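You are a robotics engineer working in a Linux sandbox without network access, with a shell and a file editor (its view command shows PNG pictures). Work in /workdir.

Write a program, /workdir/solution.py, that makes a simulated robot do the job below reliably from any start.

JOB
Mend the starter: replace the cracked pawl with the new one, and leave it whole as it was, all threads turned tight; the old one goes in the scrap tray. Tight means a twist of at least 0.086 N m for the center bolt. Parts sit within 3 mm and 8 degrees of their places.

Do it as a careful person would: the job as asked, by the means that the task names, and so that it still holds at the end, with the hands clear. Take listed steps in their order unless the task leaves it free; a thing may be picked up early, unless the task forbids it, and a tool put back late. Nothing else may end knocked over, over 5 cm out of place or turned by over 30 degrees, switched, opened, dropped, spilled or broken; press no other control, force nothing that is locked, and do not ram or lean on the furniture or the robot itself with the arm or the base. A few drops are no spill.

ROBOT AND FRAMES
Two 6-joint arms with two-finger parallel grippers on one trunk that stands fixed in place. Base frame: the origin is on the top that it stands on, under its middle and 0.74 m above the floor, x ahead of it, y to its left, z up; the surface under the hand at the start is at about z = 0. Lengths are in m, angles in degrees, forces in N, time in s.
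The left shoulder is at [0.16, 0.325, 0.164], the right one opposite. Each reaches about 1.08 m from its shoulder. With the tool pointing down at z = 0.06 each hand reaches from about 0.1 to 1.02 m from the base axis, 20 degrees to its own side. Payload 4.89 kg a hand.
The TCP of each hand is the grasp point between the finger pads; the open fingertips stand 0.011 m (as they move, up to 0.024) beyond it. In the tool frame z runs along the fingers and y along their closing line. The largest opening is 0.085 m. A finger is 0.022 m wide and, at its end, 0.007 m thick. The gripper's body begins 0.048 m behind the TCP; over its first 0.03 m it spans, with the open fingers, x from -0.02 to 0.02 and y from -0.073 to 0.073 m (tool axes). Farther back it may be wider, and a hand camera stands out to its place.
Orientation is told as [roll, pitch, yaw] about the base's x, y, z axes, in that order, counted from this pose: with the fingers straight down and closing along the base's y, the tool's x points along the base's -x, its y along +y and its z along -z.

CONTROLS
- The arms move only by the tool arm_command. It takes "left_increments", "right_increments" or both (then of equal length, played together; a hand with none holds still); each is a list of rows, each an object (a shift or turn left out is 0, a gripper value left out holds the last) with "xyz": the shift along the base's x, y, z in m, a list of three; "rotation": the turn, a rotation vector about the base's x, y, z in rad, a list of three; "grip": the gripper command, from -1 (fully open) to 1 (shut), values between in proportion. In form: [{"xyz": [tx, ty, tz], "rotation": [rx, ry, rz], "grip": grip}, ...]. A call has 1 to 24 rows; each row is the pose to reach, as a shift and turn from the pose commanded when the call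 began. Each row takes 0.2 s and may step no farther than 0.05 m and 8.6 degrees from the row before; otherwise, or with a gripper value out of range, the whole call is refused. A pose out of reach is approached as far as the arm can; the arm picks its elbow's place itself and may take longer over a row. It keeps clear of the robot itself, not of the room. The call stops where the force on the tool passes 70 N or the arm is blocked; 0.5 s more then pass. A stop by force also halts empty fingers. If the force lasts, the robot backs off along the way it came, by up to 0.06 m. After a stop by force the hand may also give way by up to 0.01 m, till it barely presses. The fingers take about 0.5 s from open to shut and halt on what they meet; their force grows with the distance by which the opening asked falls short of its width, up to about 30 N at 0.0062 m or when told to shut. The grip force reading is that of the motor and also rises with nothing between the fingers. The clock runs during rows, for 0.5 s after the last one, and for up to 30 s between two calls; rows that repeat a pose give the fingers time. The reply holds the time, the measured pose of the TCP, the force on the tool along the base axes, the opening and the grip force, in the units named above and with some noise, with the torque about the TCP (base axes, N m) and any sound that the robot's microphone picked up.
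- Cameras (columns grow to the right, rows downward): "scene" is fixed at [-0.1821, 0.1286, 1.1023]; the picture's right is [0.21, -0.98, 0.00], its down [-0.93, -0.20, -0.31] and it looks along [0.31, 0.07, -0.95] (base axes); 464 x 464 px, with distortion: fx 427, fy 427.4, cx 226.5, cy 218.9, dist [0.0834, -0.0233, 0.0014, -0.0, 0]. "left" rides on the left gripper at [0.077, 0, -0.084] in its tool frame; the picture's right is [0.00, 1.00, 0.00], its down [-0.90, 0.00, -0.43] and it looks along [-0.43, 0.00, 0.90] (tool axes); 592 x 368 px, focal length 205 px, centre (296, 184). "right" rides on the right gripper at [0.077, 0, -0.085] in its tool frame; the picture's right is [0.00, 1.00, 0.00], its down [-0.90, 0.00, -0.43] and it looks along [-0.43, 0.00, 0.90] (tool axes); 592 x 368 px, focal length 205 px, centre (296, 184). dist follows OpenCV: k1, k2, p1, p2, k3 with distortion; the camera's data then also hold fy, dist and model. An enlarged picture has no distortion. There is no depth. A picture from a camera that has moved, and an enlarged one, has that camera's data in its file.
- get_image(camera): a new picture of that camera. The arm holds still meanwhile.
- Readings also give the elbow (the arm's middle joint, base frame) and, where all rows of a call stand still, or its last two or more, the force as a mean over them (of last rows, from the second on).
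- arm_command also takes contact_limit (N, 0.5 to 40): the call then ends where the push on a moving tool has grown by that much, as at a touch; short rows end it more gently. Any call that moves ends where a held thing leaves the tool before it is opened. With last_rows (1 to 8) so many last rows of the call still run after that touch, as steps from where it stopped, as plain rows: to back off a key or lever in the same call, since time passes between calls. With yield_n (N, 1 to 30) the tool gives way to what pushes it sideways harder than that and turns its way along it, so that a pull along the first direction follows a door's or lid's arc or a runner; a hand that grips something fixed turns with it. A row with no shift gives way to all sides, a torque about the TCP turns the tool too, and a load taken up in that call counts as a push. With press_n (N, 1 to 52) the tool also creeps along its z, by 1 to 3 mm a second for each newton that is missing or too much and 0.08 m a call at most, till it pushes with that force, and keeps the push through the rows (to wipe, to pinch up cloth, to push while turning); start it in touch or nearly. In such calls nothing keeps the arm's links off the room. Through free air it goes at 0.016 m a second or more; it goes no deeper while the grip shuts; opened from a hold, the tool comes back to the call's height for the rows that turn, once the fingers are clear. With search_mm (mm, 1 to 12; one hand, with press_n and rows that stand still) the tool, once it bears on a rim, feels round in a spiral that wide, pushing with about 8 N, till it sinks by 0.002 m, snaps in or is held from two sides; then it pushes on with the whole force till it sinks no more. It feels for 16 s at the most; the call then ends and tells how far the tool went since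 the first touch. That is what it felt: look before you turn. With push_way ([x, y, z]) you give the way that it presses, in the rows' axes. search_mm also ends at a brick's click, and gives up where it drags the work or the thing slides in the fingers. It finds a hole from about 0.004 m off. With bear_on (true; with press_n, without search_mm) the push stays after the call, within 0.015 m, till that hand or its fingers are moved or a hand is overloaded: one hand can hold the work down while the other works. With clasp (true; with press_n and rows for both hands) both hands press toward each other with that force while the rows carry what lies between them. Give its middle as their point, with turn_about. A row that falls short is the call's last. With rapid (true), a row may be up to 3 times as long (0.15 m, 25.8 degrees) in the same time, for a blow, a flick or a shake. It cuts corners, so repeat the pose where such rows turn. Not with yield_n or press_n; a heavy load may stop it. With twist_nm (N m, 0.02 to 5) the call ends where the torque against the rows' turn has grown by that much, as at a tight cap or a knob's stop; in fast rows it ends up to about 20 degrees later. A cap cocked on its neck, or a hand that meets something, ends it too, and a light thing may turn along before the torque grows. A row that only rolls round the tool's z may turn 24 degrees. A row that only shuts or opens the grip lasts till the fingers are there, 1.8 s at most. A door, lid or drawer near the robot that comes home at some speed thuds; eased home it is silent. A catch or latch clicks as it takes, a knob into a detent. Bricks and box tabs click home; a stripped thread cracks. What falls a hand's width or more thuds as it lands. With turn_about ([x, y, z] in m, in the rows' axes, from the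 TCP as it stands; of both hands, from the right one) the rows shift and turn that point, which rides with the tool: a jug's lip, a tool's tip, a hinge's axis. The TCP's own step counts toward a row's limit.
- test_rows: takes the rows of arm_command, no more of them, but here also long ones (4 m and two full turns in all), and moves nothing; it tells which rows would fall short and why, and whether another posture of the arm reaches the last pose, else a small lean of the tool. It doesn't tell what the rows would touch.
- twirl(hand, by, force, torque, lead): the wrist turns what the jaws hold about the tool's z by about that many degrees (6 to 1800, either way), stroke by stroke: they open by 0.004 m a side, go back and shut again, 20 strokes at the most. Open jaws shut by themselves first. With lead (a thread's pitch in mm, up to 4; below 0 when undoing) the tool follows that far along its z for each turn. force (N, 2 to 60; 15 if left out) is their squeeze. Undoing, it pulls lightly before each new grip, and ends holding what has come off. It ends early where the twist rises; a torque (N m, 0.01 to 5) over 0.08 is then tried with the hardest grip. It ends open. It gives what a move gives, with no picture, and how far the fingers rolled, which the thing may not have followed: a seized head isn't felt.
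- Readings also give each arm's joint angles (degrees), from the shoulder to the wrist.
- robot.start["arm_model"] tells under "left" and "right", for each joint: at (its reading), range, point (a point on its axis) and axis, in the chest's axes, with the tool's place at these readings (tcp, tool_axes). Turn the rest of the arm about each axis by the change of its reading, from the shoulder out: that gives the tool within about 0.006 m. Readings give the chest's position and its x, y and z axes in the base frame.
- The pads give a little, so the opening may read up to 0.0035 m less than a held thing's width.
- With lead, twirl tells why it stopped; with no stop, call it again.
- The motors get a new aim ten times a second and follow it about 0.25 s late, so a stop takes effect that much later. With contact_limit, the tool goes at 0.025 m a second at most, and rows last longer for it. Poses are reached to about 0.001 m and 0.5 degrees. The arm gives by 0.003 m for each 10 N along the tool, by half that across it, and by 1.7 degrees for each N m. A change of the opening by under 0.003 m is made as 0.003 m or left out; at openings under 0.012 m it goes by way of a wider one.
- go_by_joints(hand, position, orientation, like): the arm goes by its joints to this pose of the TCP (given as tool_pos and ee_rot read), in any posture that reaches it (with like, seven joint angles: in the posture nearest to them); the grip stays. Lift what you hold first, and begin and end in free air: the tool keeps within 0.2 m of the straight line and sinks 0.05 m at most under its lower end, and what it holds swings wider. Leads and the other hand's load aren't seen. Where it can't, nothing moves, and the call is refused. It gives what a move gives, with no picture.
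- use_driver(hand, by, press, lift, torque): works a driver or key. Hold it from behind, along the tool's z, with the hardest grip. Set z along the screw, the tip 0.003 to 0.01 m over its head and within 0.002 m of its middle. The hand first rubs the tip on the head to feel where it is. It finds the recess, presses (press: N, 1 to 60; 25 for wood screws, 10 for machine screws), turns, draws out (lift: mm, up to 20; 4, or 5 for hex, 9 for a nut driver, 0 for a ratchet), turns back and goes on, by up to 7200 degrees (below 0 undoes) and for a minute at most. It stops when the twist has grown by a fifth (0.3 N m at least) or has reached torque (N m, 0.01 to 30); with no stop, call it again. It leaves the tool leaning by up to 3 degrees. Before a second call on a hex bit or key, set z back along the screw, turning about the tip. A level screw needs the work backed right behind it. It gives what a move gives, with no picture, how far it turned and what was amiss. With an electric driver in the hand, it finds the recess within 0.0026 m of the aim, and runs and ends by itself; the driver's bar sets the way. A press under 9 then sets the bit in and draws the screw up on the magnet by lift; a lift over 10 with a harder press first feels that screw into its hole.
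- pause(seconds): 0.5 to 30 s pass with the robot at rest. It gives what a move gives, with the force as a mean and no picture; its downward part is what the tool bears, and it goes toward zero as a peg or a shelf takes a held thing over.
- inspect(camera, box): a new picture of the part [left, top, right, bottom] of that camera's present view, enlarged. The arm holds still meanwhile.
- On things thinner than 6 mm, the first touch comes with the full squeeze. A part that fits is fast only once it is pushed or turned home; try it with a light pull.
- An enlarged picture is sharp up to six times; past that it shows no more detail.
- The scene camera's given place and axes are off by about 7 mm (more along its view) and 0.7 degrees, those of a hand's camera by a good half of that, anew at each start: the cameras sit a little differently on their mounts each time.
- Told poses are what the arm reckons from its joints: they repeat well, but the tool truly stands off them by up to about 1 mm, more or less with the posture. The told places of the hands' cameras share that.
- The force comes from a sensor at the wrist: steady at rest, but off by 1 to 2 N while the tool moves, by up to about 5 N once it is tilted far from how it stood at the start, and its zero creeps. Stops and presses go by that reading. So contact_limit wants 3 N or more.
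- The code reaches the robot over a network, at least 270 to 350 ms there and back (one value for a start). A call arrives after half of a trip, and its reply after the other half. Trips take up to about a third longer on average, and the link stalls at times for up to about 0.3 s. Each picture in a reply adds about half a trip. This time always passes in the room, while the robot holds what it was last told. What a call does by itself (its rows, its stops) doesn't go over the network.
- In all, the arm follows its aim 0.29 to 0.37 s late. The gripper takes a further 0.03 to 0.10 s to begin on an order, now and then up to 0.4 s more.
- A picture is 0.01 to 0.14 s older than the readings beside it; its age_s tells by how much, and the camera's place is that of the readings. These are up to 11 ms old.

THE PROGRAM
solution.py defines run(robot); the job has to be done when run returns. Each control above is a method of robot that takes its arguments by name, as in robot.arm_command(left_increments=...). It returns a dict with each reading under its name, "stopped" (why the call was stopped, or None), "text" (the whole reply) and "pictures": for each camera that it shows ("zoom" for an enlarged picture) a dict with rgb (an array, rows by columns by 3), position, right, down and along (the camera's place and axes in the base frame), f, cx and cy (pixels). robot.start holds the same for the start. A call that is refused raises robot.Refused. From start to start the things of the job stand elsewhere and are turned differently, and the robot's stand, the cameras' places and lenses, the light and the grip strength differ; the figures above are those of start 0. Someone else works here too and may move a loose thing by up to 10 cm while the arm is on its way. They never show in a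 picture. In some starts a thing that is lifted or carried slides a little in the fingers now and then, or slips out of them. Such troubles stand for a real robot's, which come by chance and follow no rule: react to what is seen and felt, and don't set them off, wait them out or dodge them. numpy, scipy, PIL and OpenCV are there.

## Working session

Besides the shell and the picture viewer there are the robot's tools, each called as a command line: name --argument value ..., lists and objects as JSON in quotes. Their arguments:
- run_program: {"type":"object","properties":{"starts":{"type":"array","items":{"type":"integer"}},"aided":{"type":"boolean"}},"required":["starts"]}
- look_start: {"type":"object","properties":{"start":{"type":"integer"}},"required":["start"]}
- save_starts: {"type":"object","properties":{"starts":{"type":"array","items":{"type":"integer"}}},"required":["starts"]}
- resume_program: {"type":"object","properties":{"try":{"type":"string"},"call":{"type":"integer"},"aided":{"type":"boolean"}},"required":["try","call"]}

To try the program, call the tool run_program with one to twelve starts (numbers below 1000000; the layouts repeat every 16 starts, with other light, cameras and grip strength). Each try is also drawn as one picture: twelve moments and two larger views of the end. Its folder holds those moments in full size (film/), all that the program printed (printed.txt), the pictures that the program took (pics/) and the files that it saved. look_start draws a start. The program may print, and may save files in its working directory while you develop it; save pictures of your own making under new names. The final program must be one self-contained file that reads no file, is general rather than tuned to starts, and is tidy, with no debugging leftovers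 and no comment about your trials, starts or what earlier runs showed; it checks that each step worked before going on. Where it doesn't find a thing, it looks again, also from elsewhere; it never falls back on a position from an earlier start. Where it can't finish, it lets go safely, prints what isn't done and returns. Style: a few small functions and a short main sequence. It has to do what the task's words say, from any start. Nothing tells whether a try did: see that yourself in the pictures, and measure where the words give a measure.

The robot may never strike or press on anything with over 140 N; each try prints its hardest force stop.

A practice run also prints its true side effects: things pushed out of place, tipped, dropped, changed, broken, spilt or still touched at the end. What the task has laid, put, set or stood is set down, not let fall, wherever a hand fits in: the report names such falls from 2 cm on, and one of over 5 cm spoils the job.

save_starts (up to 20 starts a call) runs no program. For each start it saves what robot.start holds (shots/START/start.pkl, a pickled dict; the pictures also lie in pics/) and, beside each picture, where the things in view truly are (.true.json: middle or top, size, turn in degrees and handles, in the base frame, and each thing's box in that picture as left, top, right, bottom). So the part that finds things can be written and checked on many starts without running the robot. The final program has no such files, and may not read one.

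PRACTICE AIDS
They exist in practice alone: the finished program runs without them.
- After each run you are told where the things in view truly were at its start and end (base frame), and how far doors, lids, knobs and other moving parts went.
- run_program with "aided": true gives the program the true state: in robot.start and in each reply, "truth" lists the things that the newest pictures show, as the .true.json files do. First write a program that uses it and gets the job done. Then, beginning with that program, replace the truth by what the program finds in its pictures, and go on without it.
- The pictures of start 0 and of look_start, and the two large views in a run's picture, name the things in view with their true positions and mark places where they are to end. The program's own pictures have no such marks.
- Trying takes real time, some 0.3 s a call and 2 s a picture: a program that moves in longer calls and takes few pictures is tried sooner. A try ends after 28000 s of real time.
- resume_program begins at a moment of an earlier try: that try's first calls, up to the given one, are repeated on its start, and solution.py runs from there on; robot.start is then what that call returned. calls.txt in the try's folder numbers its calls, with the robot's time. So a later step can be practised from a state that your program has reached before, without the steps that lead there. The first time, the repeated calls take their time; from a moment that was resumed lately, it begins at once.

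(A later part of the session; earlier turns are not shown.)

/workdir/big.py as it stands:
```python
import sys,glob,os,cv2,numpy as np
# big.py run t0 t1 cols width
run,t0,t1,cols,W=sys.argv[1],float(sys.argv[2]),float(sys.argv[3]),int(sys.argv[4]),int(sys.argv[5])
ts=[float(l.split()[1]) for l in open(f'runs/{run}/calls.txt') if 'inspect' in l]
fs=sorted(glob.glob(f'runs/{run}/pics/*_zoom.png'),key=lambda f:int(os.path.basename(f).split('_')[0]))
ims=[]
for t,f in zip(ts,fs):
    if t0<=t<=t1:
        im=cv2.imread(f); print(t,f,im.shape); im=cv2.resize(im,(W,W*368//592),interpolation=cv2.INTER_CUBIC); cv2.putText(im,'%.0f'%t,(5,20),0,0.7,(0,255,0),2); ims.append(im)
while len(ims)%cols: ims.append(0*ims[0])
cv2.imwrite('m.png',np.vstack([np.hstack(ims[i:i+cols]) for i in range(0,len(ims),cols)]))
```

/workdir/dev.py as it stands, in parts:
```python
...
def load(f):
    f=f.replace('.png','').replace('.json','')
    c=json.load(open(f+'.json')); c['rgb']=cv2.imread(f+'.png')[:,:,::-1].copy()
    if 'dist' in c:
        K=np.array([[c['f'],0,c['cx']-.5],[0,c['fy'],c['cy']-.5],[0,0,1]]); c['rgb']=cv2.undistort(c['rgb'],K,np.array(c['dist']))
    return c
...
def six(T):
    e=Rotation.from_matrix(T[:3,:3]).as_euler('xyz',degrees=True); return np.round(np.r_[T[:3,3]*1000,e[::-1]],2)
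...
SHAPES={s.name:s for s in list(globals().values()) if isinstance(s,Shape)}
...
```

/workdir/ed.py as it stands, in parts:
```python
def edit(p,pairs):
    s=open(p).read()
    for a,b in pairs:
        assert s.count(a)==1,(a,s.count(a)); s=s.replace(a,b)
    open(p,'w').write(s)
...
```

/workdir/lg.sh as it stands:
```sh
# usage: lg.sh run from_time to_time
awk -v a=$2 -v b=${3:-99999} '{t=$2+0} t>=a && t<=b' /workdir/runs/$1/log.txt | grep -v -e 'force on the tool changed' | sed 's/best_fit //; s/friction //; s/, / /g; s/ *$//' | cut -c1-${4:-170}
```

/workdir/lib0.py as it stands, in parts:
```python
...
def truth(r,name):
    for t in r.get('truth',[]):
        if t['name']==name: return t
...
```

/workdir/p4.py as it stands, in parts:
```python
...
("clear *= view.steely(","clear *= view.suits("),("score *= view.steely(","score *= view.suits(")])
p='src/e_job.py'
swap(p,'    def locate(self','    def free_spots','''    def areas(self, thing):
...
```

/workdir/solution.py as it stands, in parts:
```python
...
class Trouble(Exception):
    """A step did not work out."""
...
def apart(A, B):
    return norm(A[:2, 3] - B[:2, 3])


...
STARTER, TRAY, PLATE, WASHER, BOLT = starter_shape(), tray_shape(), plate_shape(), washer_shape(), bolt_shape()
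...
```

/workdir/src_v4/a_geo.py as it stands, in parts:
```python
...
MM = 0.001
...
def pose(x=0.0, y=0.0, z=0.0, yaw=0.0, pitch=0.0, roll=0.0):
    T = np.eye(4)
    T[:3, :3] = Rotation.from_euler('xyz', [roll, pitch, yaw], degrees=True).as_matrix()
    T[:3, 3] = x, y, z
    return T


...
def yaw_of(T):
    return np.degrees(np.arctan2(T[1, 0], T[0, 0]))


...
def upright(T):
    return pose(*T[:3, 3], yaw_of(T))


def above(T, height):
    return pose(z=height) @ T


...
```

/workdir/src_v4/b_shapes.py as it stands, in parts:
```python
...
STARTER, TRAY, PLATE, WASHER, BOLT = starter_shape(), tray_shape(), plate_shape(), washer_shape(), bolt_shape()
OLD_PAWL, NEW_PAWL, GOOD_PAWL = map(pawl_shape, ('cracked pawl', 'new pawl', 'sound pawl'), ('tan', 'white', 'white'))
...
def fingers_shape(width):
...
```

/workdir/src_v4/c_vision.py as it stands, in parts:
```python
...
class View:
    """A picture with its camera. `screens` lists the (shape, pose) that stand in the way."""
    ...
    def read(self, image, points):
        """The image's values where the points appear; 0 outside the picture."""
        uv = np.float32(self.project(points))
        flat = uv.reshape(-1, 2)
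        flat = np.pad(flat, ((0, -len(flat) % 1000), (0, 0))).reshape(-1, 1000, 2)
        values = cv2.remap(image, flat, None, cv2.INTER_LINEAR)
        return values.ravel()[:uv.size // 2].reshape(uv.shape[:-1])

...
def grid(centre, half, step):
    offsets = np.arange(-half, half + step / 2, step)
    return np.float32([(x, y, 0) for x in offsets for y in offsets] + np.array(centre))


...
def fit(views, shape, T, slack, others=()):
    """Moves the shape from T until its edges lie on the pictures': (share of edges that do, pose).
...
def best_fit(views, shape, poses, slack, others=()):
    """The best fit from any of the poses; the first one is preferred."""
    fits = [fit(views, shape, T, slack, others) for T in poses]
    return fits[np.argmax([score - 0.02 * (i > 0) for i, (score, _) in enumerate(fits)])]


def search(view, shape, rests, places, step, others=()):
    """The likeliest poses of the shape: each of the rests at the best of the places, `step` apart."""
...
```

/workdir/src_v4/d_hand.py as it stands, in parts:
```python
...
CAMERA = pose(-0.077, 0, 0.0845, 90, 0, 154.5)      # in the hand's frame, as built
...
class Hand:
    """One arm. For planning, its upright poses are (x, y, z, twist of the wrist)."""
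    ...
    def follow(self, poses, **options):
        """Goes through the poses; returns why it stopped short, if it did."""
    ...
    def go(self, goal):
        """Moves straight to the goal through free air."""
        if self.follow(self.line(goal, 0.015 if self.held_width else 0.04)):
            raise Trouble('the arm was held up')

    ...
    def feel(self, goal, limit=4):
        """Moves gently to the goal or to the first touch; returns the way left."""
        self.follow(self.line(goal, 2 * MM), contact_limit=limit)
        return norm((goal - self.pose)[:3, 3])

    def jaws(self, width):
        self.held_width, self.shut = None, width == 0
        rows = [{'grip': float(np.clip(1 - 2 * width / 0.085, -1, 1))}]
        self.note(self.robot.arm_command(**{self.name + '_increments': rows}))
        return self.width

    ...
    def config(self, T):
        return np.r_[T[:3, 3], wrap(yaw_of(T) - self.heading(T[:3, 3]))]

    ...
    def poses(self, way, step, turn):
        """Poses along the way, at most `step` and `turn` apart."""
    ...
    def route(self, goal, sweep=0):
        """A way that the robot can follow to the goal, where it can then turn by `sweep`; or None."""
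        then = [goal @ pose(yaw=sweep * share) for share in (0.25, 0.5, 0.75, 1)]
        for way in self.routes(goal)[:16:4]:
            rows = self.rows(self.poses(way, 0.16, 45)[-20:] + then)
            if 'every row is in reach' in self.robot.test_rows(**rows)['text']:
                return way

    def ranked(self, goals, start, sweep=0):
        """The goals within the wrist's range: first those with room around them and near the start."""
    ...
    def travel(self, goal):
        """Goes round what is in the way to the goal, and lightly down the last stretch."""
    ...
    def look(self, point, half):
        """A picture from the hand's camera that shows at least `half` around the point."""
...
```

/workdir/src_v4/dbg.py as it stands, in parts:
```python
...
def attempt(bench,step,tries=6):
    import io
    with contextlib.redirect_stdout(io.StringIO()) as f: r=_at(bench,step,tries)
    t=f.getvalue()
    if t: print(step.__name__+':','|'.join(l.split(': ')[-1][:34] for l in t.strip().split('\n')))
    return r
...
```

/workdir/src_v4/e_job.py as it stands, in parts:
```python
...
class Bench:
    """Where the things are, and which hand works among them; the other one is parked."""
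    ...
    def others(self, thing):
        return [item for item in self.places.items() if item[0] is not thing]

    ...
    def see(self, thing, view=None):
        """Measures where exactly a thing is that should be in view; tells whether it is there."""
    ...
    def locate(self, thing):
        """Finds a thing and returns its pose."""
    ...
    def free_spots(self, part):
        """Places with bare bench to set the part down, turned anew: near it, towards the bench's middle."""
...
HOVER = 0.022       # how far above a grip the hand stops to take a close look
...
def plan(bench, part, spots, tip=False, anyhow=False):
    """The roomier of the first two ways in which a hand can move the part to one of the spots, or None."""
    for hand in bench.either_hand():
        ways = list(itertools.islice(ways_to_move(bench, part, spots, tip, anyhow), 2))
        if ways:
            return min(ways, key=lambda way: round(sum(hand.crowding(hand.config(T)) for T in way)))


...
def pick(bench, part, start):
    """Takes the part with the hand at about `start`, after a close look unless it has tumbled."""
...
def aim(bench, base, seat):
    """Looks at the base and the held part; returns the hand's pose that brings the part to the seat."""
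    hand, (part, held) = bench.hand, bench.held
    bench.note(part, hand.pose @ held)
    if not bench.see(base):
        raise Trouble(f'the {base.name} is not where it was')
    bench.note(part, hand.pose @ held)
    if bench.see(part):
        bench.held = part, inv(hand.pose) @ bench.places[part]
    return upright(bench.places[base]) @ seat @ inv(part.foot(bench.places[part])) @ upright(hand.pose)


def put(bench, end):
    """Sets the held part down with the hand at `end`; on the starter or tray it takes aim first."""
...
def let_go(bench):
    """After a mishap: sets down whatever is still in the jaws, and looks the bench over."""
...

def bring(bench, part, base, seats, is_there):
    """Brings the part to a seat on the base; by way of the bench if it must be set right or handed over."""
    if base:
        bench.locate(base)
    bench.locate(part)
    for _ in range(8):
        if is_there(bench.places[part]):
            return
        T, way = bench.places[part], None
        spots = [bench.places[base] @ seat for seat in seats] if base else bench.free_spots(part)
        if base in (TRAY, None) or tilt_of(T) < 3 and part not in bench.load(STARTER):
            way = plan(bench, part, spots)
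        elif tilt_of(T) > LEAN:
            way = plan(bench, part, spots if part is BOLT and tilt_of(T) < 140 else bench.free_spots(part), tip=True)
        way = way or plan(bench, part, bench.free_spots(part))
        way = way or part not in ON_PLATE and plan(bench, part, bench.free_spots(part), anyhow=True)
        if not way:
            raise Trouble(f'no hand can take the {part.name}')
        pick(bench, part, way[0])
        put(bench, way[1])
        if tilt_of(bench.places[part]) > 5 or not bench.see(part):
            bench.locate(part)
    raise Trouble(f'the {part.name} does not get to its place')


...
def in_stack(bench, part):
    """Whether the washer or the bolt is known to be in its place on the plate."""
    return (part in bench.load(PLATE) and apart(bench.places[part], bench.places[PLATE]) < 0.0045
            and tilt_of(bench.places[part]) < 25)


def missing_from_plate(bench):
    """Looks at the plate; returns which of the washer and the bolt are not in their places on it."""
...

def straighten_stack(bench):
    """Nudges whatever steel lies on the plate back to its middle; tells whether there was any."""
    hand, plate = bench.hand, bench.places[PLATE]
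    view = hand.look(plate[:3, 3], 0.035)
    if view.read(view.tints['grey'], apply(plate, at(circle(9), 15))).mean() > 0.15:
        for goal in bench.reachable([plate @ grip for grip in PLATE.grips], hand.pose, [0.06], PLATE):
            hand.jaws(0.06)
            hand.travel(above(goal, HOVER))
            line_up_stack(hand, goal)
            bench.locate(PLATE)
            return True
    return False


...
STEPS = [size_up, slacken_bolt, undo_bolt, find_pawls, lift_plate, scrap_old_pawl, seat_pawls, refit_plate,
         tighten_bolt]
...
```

View /workdir/m.png

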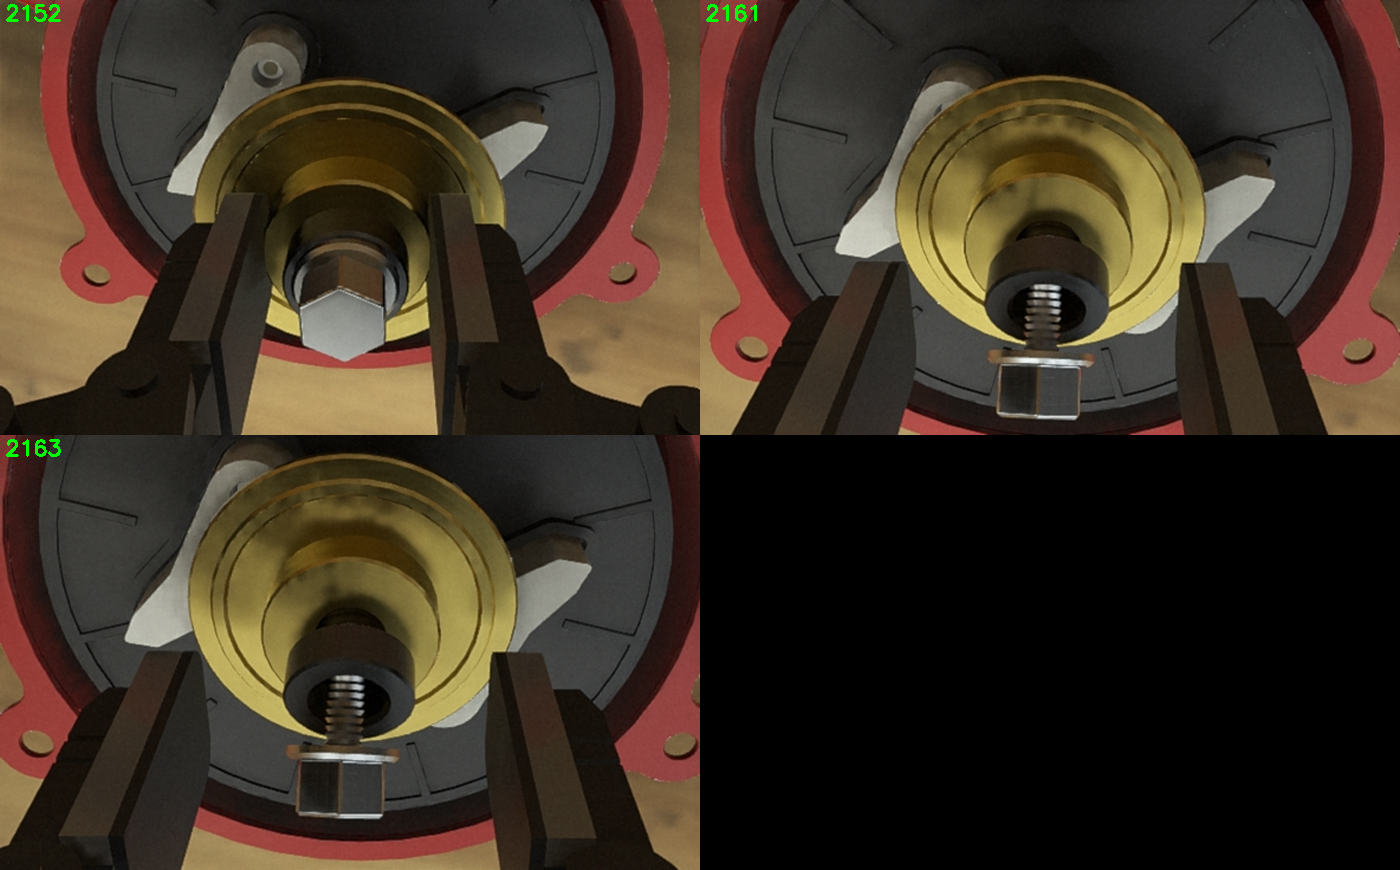

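```bash
cd /workdir; awk '/inspect/{printf "%s:%s ", $1, $2}' runs/035_start64/calls.txt; echo; python big.py 035_start64 715 1000 4 450 >/dev/null
```

```text
10:19.2 16:29.2 22:35.6 28:48.3 33:55.1 40:69.7 47:77.5 60:100.6 77:191.2 94:282.1 111:326.0 113:329.2 120:335.3 122:338.5 133:348.8 146:371.6 148:373.5 156:385.2 163:394.9 165:398.1 176:409.9 186:428.8 188:430.8 193:438.6 201:450.4 208:461.1 219:475.4 229:493.9 231:496.1 243:511.6 250:519.8 257:527.2 259:530.3 266:536.3 273:547.7 284:559.1 315:615.2 317:617.3 323:625.9 325:627.8 334:643.4 340:653.6 346:666.5 351:673.2 358:683.9 360:687.0 371:698.8 384:721.0 386:723.0 388:725.1 423:783.0 425:785.1 432:791.3 439:797.5 446:806.7 453:815.9 495:852.9 534:873.6 541:882.6 549:894.6 556:908.4 563:918.5 570:928.6 578:948.2 584:958.7 590:971.2 595:978.0 602:986.9 604:989.1 606:991.1 641:1047.8 643:1050.0 650:1056.5 657:1063.7 659:1066.9 668:1084.1 674:1094.2 680:1106.8 685:1113.6 692:1122.6 694:1124.8 696:1126.8 731:1182.4 733:1184.5 740:1190.6 747:1197.6 749:1201.0 758:1218.0 764:1228.0 770:1240.6 775:1247.3 782:1256.3 784:1258.5 786:1260.6 821:1316.6 823:1318.7 830:1324.9 837:1331.3 844:1340.7 851:1349.8 858:1363.1 865:1371.7 872:1380.7 879:1395.6 886:1404.4 894:1416.4 902:1433.4 913:1444.4 949:1478.8 956:1488.0 996:1522.0 1003:1532.4 1010:1542.2 1019:1565.5 1025:1575.8 1031:1588.4 1036:1595.2 1043:1604.1 1045:1606.3 1047:1608.4 1082:1665.0 1084:1667.2 1091:1673.7 1098:1680.8 1100:1684.0 1109:1701.2 1115:1711.4 1121:1724.0 1126:1730.8 
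```

View /workdir/m.png

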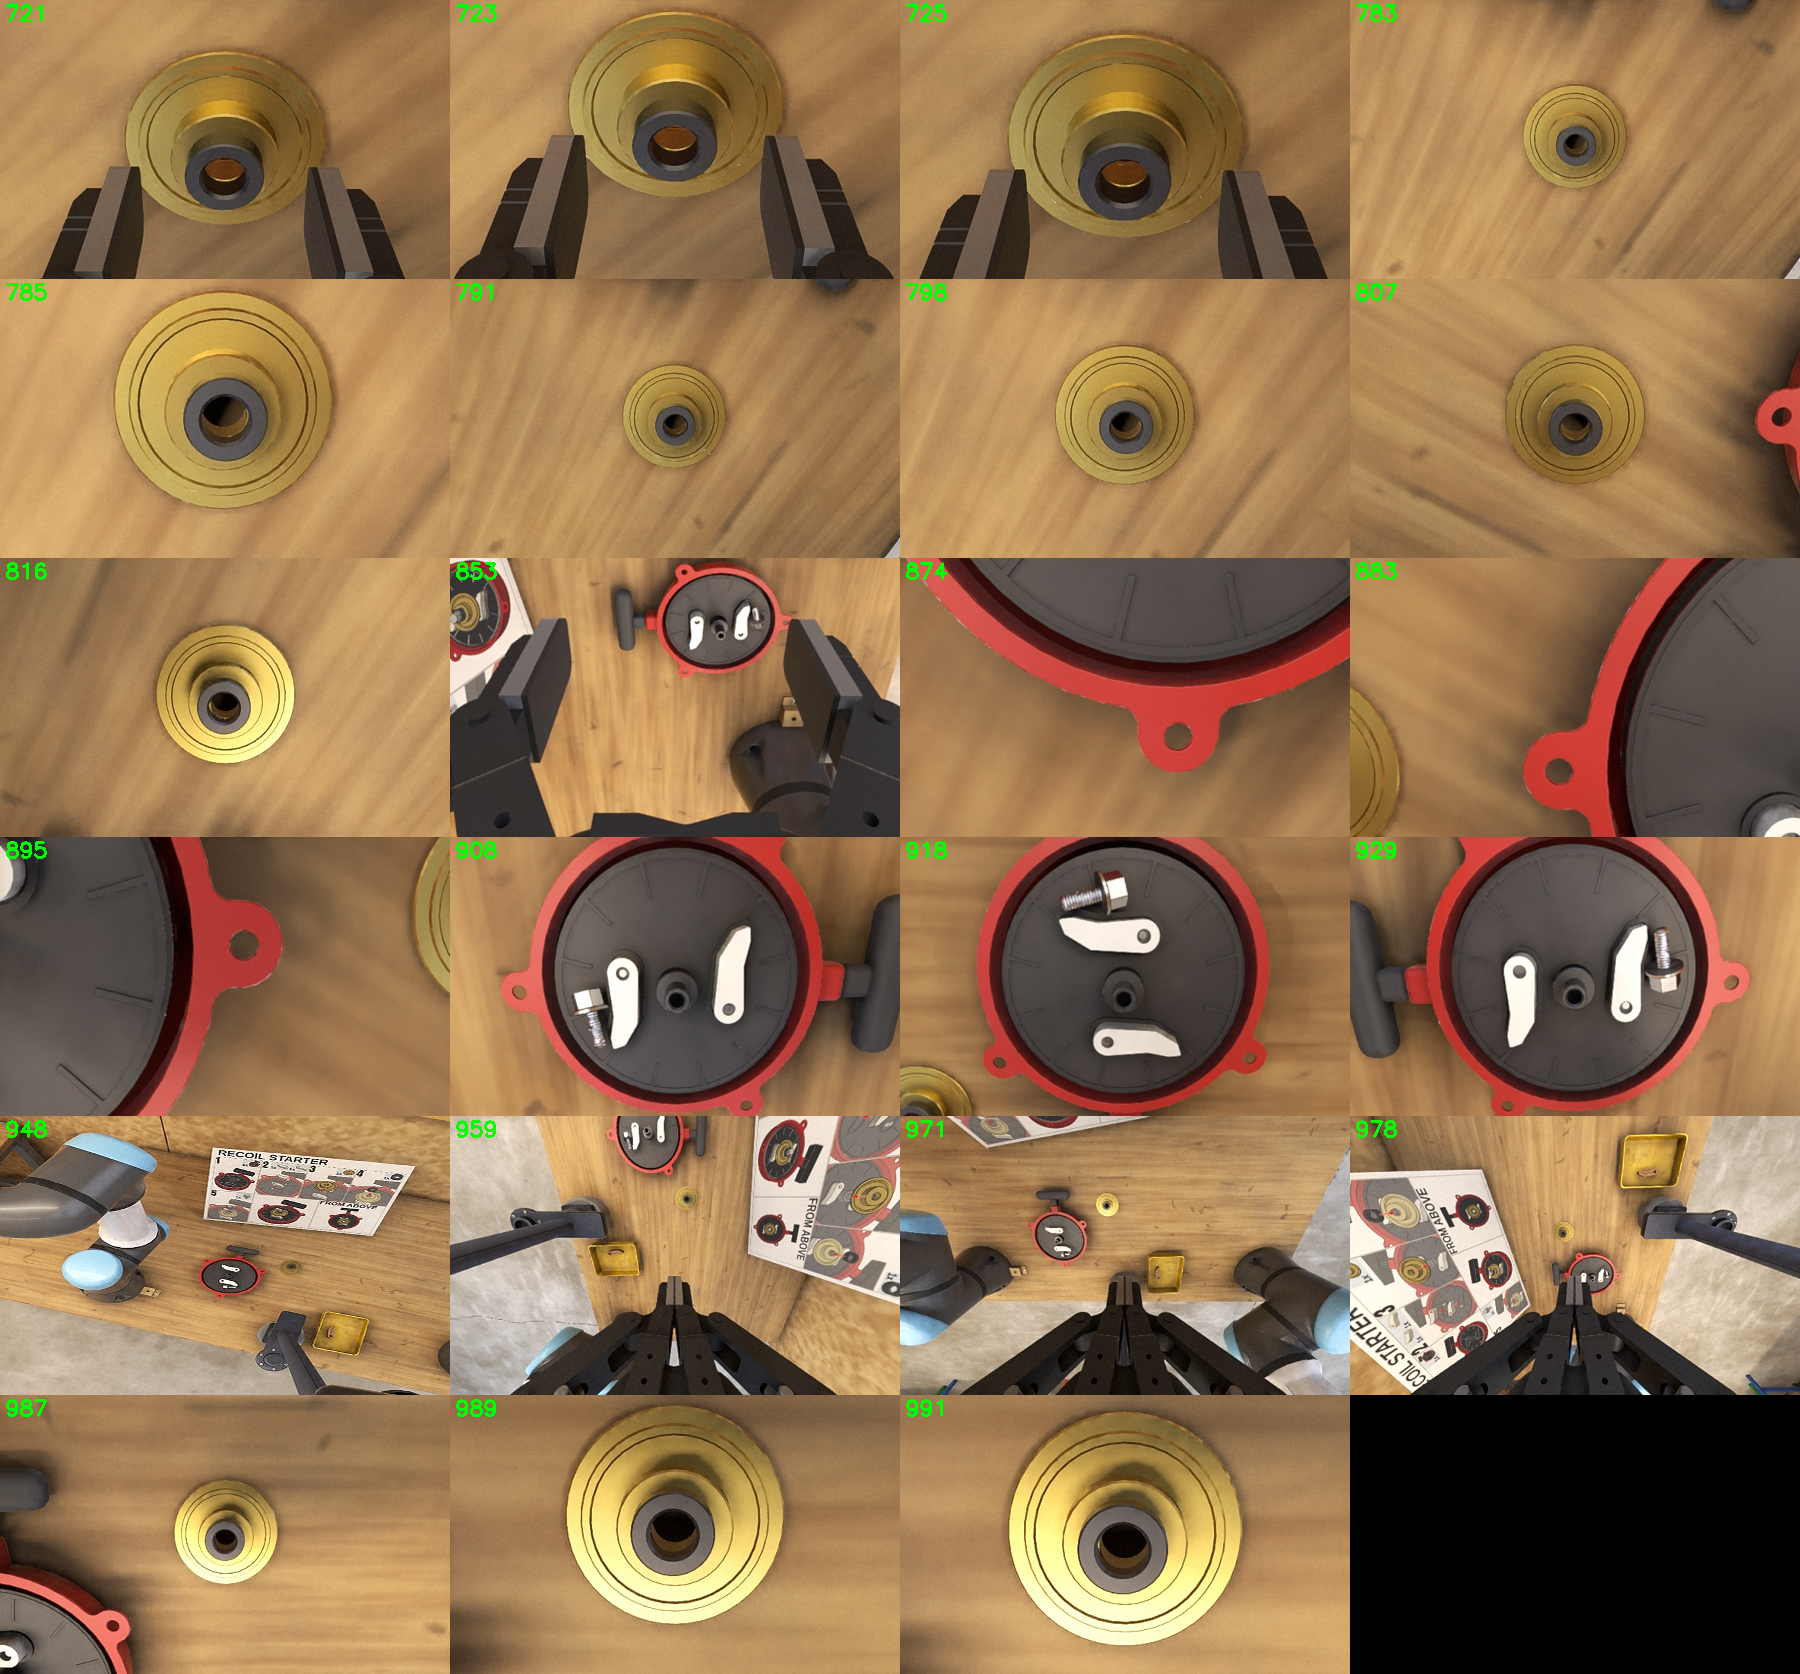

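```bash
cd /workdir; cat e11.py; cat ed.py; cat mk.sh; cat sq.sh
```

```text
import random
DROP=[None,0]
_travel=Hand.travel
def _t(h,goal):
    if DROP[0] is not None and h.held_width and abs(h.held_width-0.03)<0.002:
        S=h.places[STARTER]
        if (apart(goal,S)<0.02)==DROP[1]:
            f,DROP[0]=DROP[0],None
            way=h.route(goal); ps=h.poses(way[:-1],0.025,7.5)
            i=min(range(len(ps)),key=lambda i:abs(apart(ps[i],S)-f)+(ps[i][2,3]<0.09))
            h.follow(ps[:i+1]); d=1000*apart(h.pose,S)
            h.jaws(0.036); h.robot.pause(seconds=1); h.jaws(0); h.look(h.pose[:3,3],1)
            print('drop%d %.0f t%.0f'%(DROP[1],d,SPY.last['clock']),' '.join('%s z%.0f t%g'%(n.split()[-1][0],SPY.truth[n]['centre'][2]*1000,SPY.truth[n]['tilt']) for n in ('friction plate','spacer washer','center bolt')))
            raise Trouble('DROP')
    return _travel(h,goal)
Hand.travel=_t
def exp(robot):
    random.seed(int(robot.start['pictures']['scene']['rgb'].sum())+1)
    DROP[:]=random.uniform(0.0,0.13),random.random()<0.35
    _run(robot)
def edit(p,pairs):
    s=open(p).read()
    for a,b in pairs:
        assert s.count(a)==1,(a,s.count(a)); s=s.replace(a,b)
    open(p,'w').write(s)
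def swap(p,a,b,new):
    s=open(p).read(); i=s.index(a); j=s.index(b,i+1); open(p,'w').write(s[:i]+new+s[j:])
cd /workdir; cat src/a_geo.py src/b_shapes.py src/c_vision.py src/d_hand.py "$@" > solution.py; python -c "import ast;ast.parse(open('solution.py').read())"
# usage: sq.sh run from to [n]: condensed log
sh lg.sh $1 $2 $3 210 | grep -v -e travel -e ' starter 0\.9' -e ' starter 1\.0' -e fingers -e 'route NONE' | sed 's/; plate.*//; s/spacer //; s/center //; s/ -0\.0/ 0/g; s/ 0\.0 0\.0\]/]/g; s/\([0-9]\)\.[0-9]\([] ]\)/\1\2/g; s/ F \[.*//; s/^\[[0-9]* /[/' | awk '{k=$0; sub(/^.*\| /,"",k); if (k==p && $0 ~ /\|/) sub(/ \| .*/,""); if ($0 ~ /\|/) p=k; print}' | head -${4:-40}
```

```bash
cd /workdir; cat > t30.py <<'E'
exec(open('dev.py').read())
import sys,os
for run,tt in (('035_start64',617.3),('035_start67',607),('035_start70',618)):
    run='runs/'+run
    ts=[float(l.split()[1]) for l in open(f'{run}/calls.txt') if 'inspect' in l]
    fs=sorted(glob.glob(f'{run}/pics/*_zoom.png'),key=lambda f:int(os.path.basename(f).split('_')[0]))
    f=fs[np.argmin(abs(np.array(ts)-tt))]
    v=View(load(f)); H=v.camera@inv(CAMERA)
    fingers=fingers_shape(0.0295); rests=[pose(z=z*MM,yaw=yaw_of(H)) for z in range(-10,11,2)]
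    found=search(v,fingers,rests,grid(H[:3,3],0.009,0.7*MM),0.7*MM); s,F=best_fit([v],fingers,found[:3],(MM,MM,MM,.4,.4,.4))
    T=above(upright(F),-0.0285); found=search(v,PLATE,[pose()],grid(T[:3,3],0.008,MM),MM)
    sp,P=fit([v],PLATE,found[0],(MM,MM,0.3*MM,1,0.5,0.5),[(fingers,F)])
    print(run,'fingers %.2f plate %.2f'%(s,sp),'plate in hand',six(inv(F)@P)[:3])
E
python t30.py
```

```text
runs/035_start64 fingers 0.94 plate 0.84 plate in hand [ -1.03  -0.05 -27.83]
runs/035_start67 fingers 0.91 plate 0.78 plate in hand [ -0.98  -0.1  -27.95]
runs/035_start70 fingers 0.98 plate 0.86 plate in hand [ -0.24  -0.03 -28.33]
```

```bash
cd /workdir; cat > p5.py <<'E'
from ed import *
edit('src/e_job.py',[
('''        bench.held = part, inv(hand.pose) @ bench.places[part]
    return upright''','''        bench.held = part, inv(hand.pose) @ bench.places[part]
    if part is PLATE and not stack_in_line(bench):
        raise Trouble('the washer or the bolt has shifted on the plate')
    return upright'''),
('''def bring(bench, part, base, seats, is_there):''','''def make_room(bench, part):
    """Sets aside the nearest loose part that may keep the fingers from this one."""
    T = bench.places[part]
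    for other, place in sorted(bench.others(part), key=lambda item: apart(item[1], T)):
        if other.grips and apart(place, T) < other.radius + part.width and not in_stack(bench, other):
            way = plan(bench, other, bench.free_spots(other))
            if way:
                pick(bench, other, way[0])
                return put(bench, way[1])


def bring(bench, part, base, seats, is_there):'''),
('''        if not way:
            raise Trouble(f'no hand can take the {part.name}')''','''        if not way:
            make_room(bench, part)
            raise Trouble(f'there was no room to take the {part.name}')'''),
('''def straighten_stack(bench):''','''def stack_in_line(bench):
    """Whether the washer and the bolt lie well enough on the plate's axis to meet the post."""
    if missing_from_plate(bench):
        return False
    return not bench.see(WASHER) or apart(bench.places[WASHER], bench.places[PLATE]) < 0.002


def straighten_stack(bench):'''),
])
E
python p5.py; sh mk.sh src/e_job.py; awk 'length>120' solution.py | wc -l; python - <<'E'
exec(open('/workdir/dev.py').read())
print([(s.name,round(s.radius,4)) for s in SHAPES.values()])
E
cp solution_035.py solution.py
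```

```text
0
[('starter', np.float64(0.07)), ('scrap tray', np.float64(0.078)), ('friction plate', np.float64(0.029)), ('spacer washer', np.float64(0.0104)), ('center bolt', np.float64(0.0087)), ('cracked pawl', np.float64(0.0222)), ('new pawl', np.float64(0.0222)), ('sound pawl', np.float64(0.0222)), ('leaflet', np.float64(0.2852))]
```

```bash
cd /workdir; ls shots | sort -n | tr '\n' ' '; python - <<'E'
import json,glob,numpy as np
for k in range(16):
    th={}
    for f in glob.glob(f'/workdir/shots/{k}/pics/*.true.json'):
        for t in json.load(open(f))['things']: th[t['name']]=t
    print(k,th.get('recoil starter',{}).get('centre'))
E
for r in 033_start0 033_start13 033_start4; do grep -m1 -o "starter \[[^]]*\] y" runs/$r/log.txt; done
```

```text
0 1 2 3 4 5 6 7 8 9 10 11 12 13 14 15 16 17 18 19 20 21 22 23 24 25 26 27 28 29 30 31 0 [0.184, 0.173, 0.027]
1 [0.16, 0.223, 0.027]
2 [0.036, -0.176, 0.027]
3 [0.058, -0.179, 0.027]
4 [0.174, 0.141, 0.027]
5 [0.068, 0.161, 0.027]
6 [0.13, -0.175, 0.027]
7 [0.043, -0.195, 0.027]
8 [0.173, 0.022, 0.027]
9 [0.044, -0.17, 0.027]
10 [0.043, 0.2, 0.027]
11 [0.011, -0.174, 0.027]
12 [0.144, -0.146, 0.027]
13 [0.053, -0.239, 0.027]
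14 [0.022, -0.203, 0.027]
15 [0.155, -0.177, 0.027]
starter [184, 173, 27] y
starter [53, -239, 27] y
starter [174, 141, 27] y
```

```bash
cd /workdir; python - <<'E'
import json,glob
P={}
for k in range(16,28):
    th={}
    for f in glob.glob(f'/workdir/shots/{k}/pics/*.true.json'):
        for t in json.load(open(f))['things']: th[t['name']]=t
    P[k]=th['recoil starter']['centre'][:2]
print(P)
open('e14.py','w').write('''
import random
CAP=2300
STARTS=%r
DROP=[None,0]
_travel=Hand.travel
def state(): return ' '.join('%%s %%s t%%g'%%(n.split()[-1][0],np.round(np.array(SPY.truth[n]['centre'])*1000).astype(int).tolist(),SPY.truth[n]['tilt']) for n in ('friction plate','spacer washer','center bolt'))
def _t(h,goal):
    if DROP[0] is not None and h.held_width and abs(h.held_width-0.03)<0.002:
        S=h.places[STARTER]
        if (apart(goal,S)<0.02)==DROP[1]:
            f,DROP[0]=DROP[0],None
            way=h.route(goal); ps=h.poses(way[:-1],0.025,7.5)
            i=min(range(len(ps)),key=lambda i:abs(apart(ps[i],S)-f)+(ps[i][2,3]<0.075))
            h.follow(ps[:i+1]); d=1000*apart(h.pose,S)
            h.jaws(0.036); h.robot.pause(seconds=1); h.jaws(0); h.look(h.pose[:3,3],1)
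            print('drop%%d %%.0f t%%.0f'%%(DROP[1],d,SPY.last['clock']),state())
            raise Trouble('DROP')
    return _travel(h,goal)
Hand.travel=_t
SHIFT=[None]
_lu=line_up_stack
def line_up_stack(h,goal):
    r=_lu(h,goal)
    if SHIFT[0] is not None and r:
        (turn,d),SHIFT[0]=SHIFT[0],None
        g=goal@pose(yaw=np.copysign(turn,-h.config(goal)[3]))@pose(y=d*MM); wide=h.width
        h.go(above(g,HOVER)); h.feel(above(g,0.0097)); h.jaws(0); h.jaws(wide); h.go(above(g,HOVER)); h.go(above(goal,HOVER)); print('shift',turn,d)
    return r
def lay_bolt(b,pawl,r):
    b.locate(PLATE); way=plan(b,PLATE,b.free_spots(PLATE)); h=b.hand
    h.jaws(0.03); h.travel(above(way[0],0.035)); h.feel(above(way[0],0.019)); h.jaws(0); h.feel(above(way[0],0.06),12)
    S=b.places[STARTER]@b.seats[pawl]
    ends=[above(S@pose(0,-r*MM,0,yaw),0.0495) for yaw in (0,180)]
    end=next(T for T in h.ranked(ends,h.pose) if h.route(above(T,0.05)) is not None)
    h.travel(above(end,0.05)); h.feel(end); h.jaws(0.017); h.go(above(end,0.03)); h.look(h.pose[:3,3],1); print('laid t%%.0f'%%SPY.last['clock'],state())
    let_go(b)
def exp(robot):
    c=SPY.truth['recoil starter']['centre']; k=min(STARTS,key=lambda k:np.hypot(c[0]-STARTS[k][0],c[1]-STARTS[k][1]))
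    SHIFT[0]={16:(90,4),19:(0,3),22:(90,-3)}.get(k)
    DROP[:]={23:(0.015,0),24:(0.03,0),25:(0.045,0),26:(0.025,1),27:(0.05,1)}.get(k,(None,0))
    b=Bench(robot)
    for s in STEPS[:8]:
        if s is STEPS[7] and k in (17,18,20,21): lay_bolt(b,NEW_PAWL if k%%2 else GOOD_PAWL,16 if k<19 else 18)
        if not attempt(b,s): print('FAILED',s.__name__); break
    b.hand.look(b.hand.pose[:3,3],1); print(state())
'''%P)
E
sh mk.sh src/e_job.py src/dbg.py e14.py
```

```text
{16: [0.184, 0.173], 17: [0.16, 0.223], 18: [0.036, -0.176], 19: [0.058, -0.179], 20: [0.174, 0.141], 21: [0.068, 0.161], 22: [0.13, -0.175], 23: [0.043, -0.195], 24: [0.173, 0.022], 25: [0.044, -0.17], 26: [0.043, 0.2], 27: [0.011, -0.174]}
```

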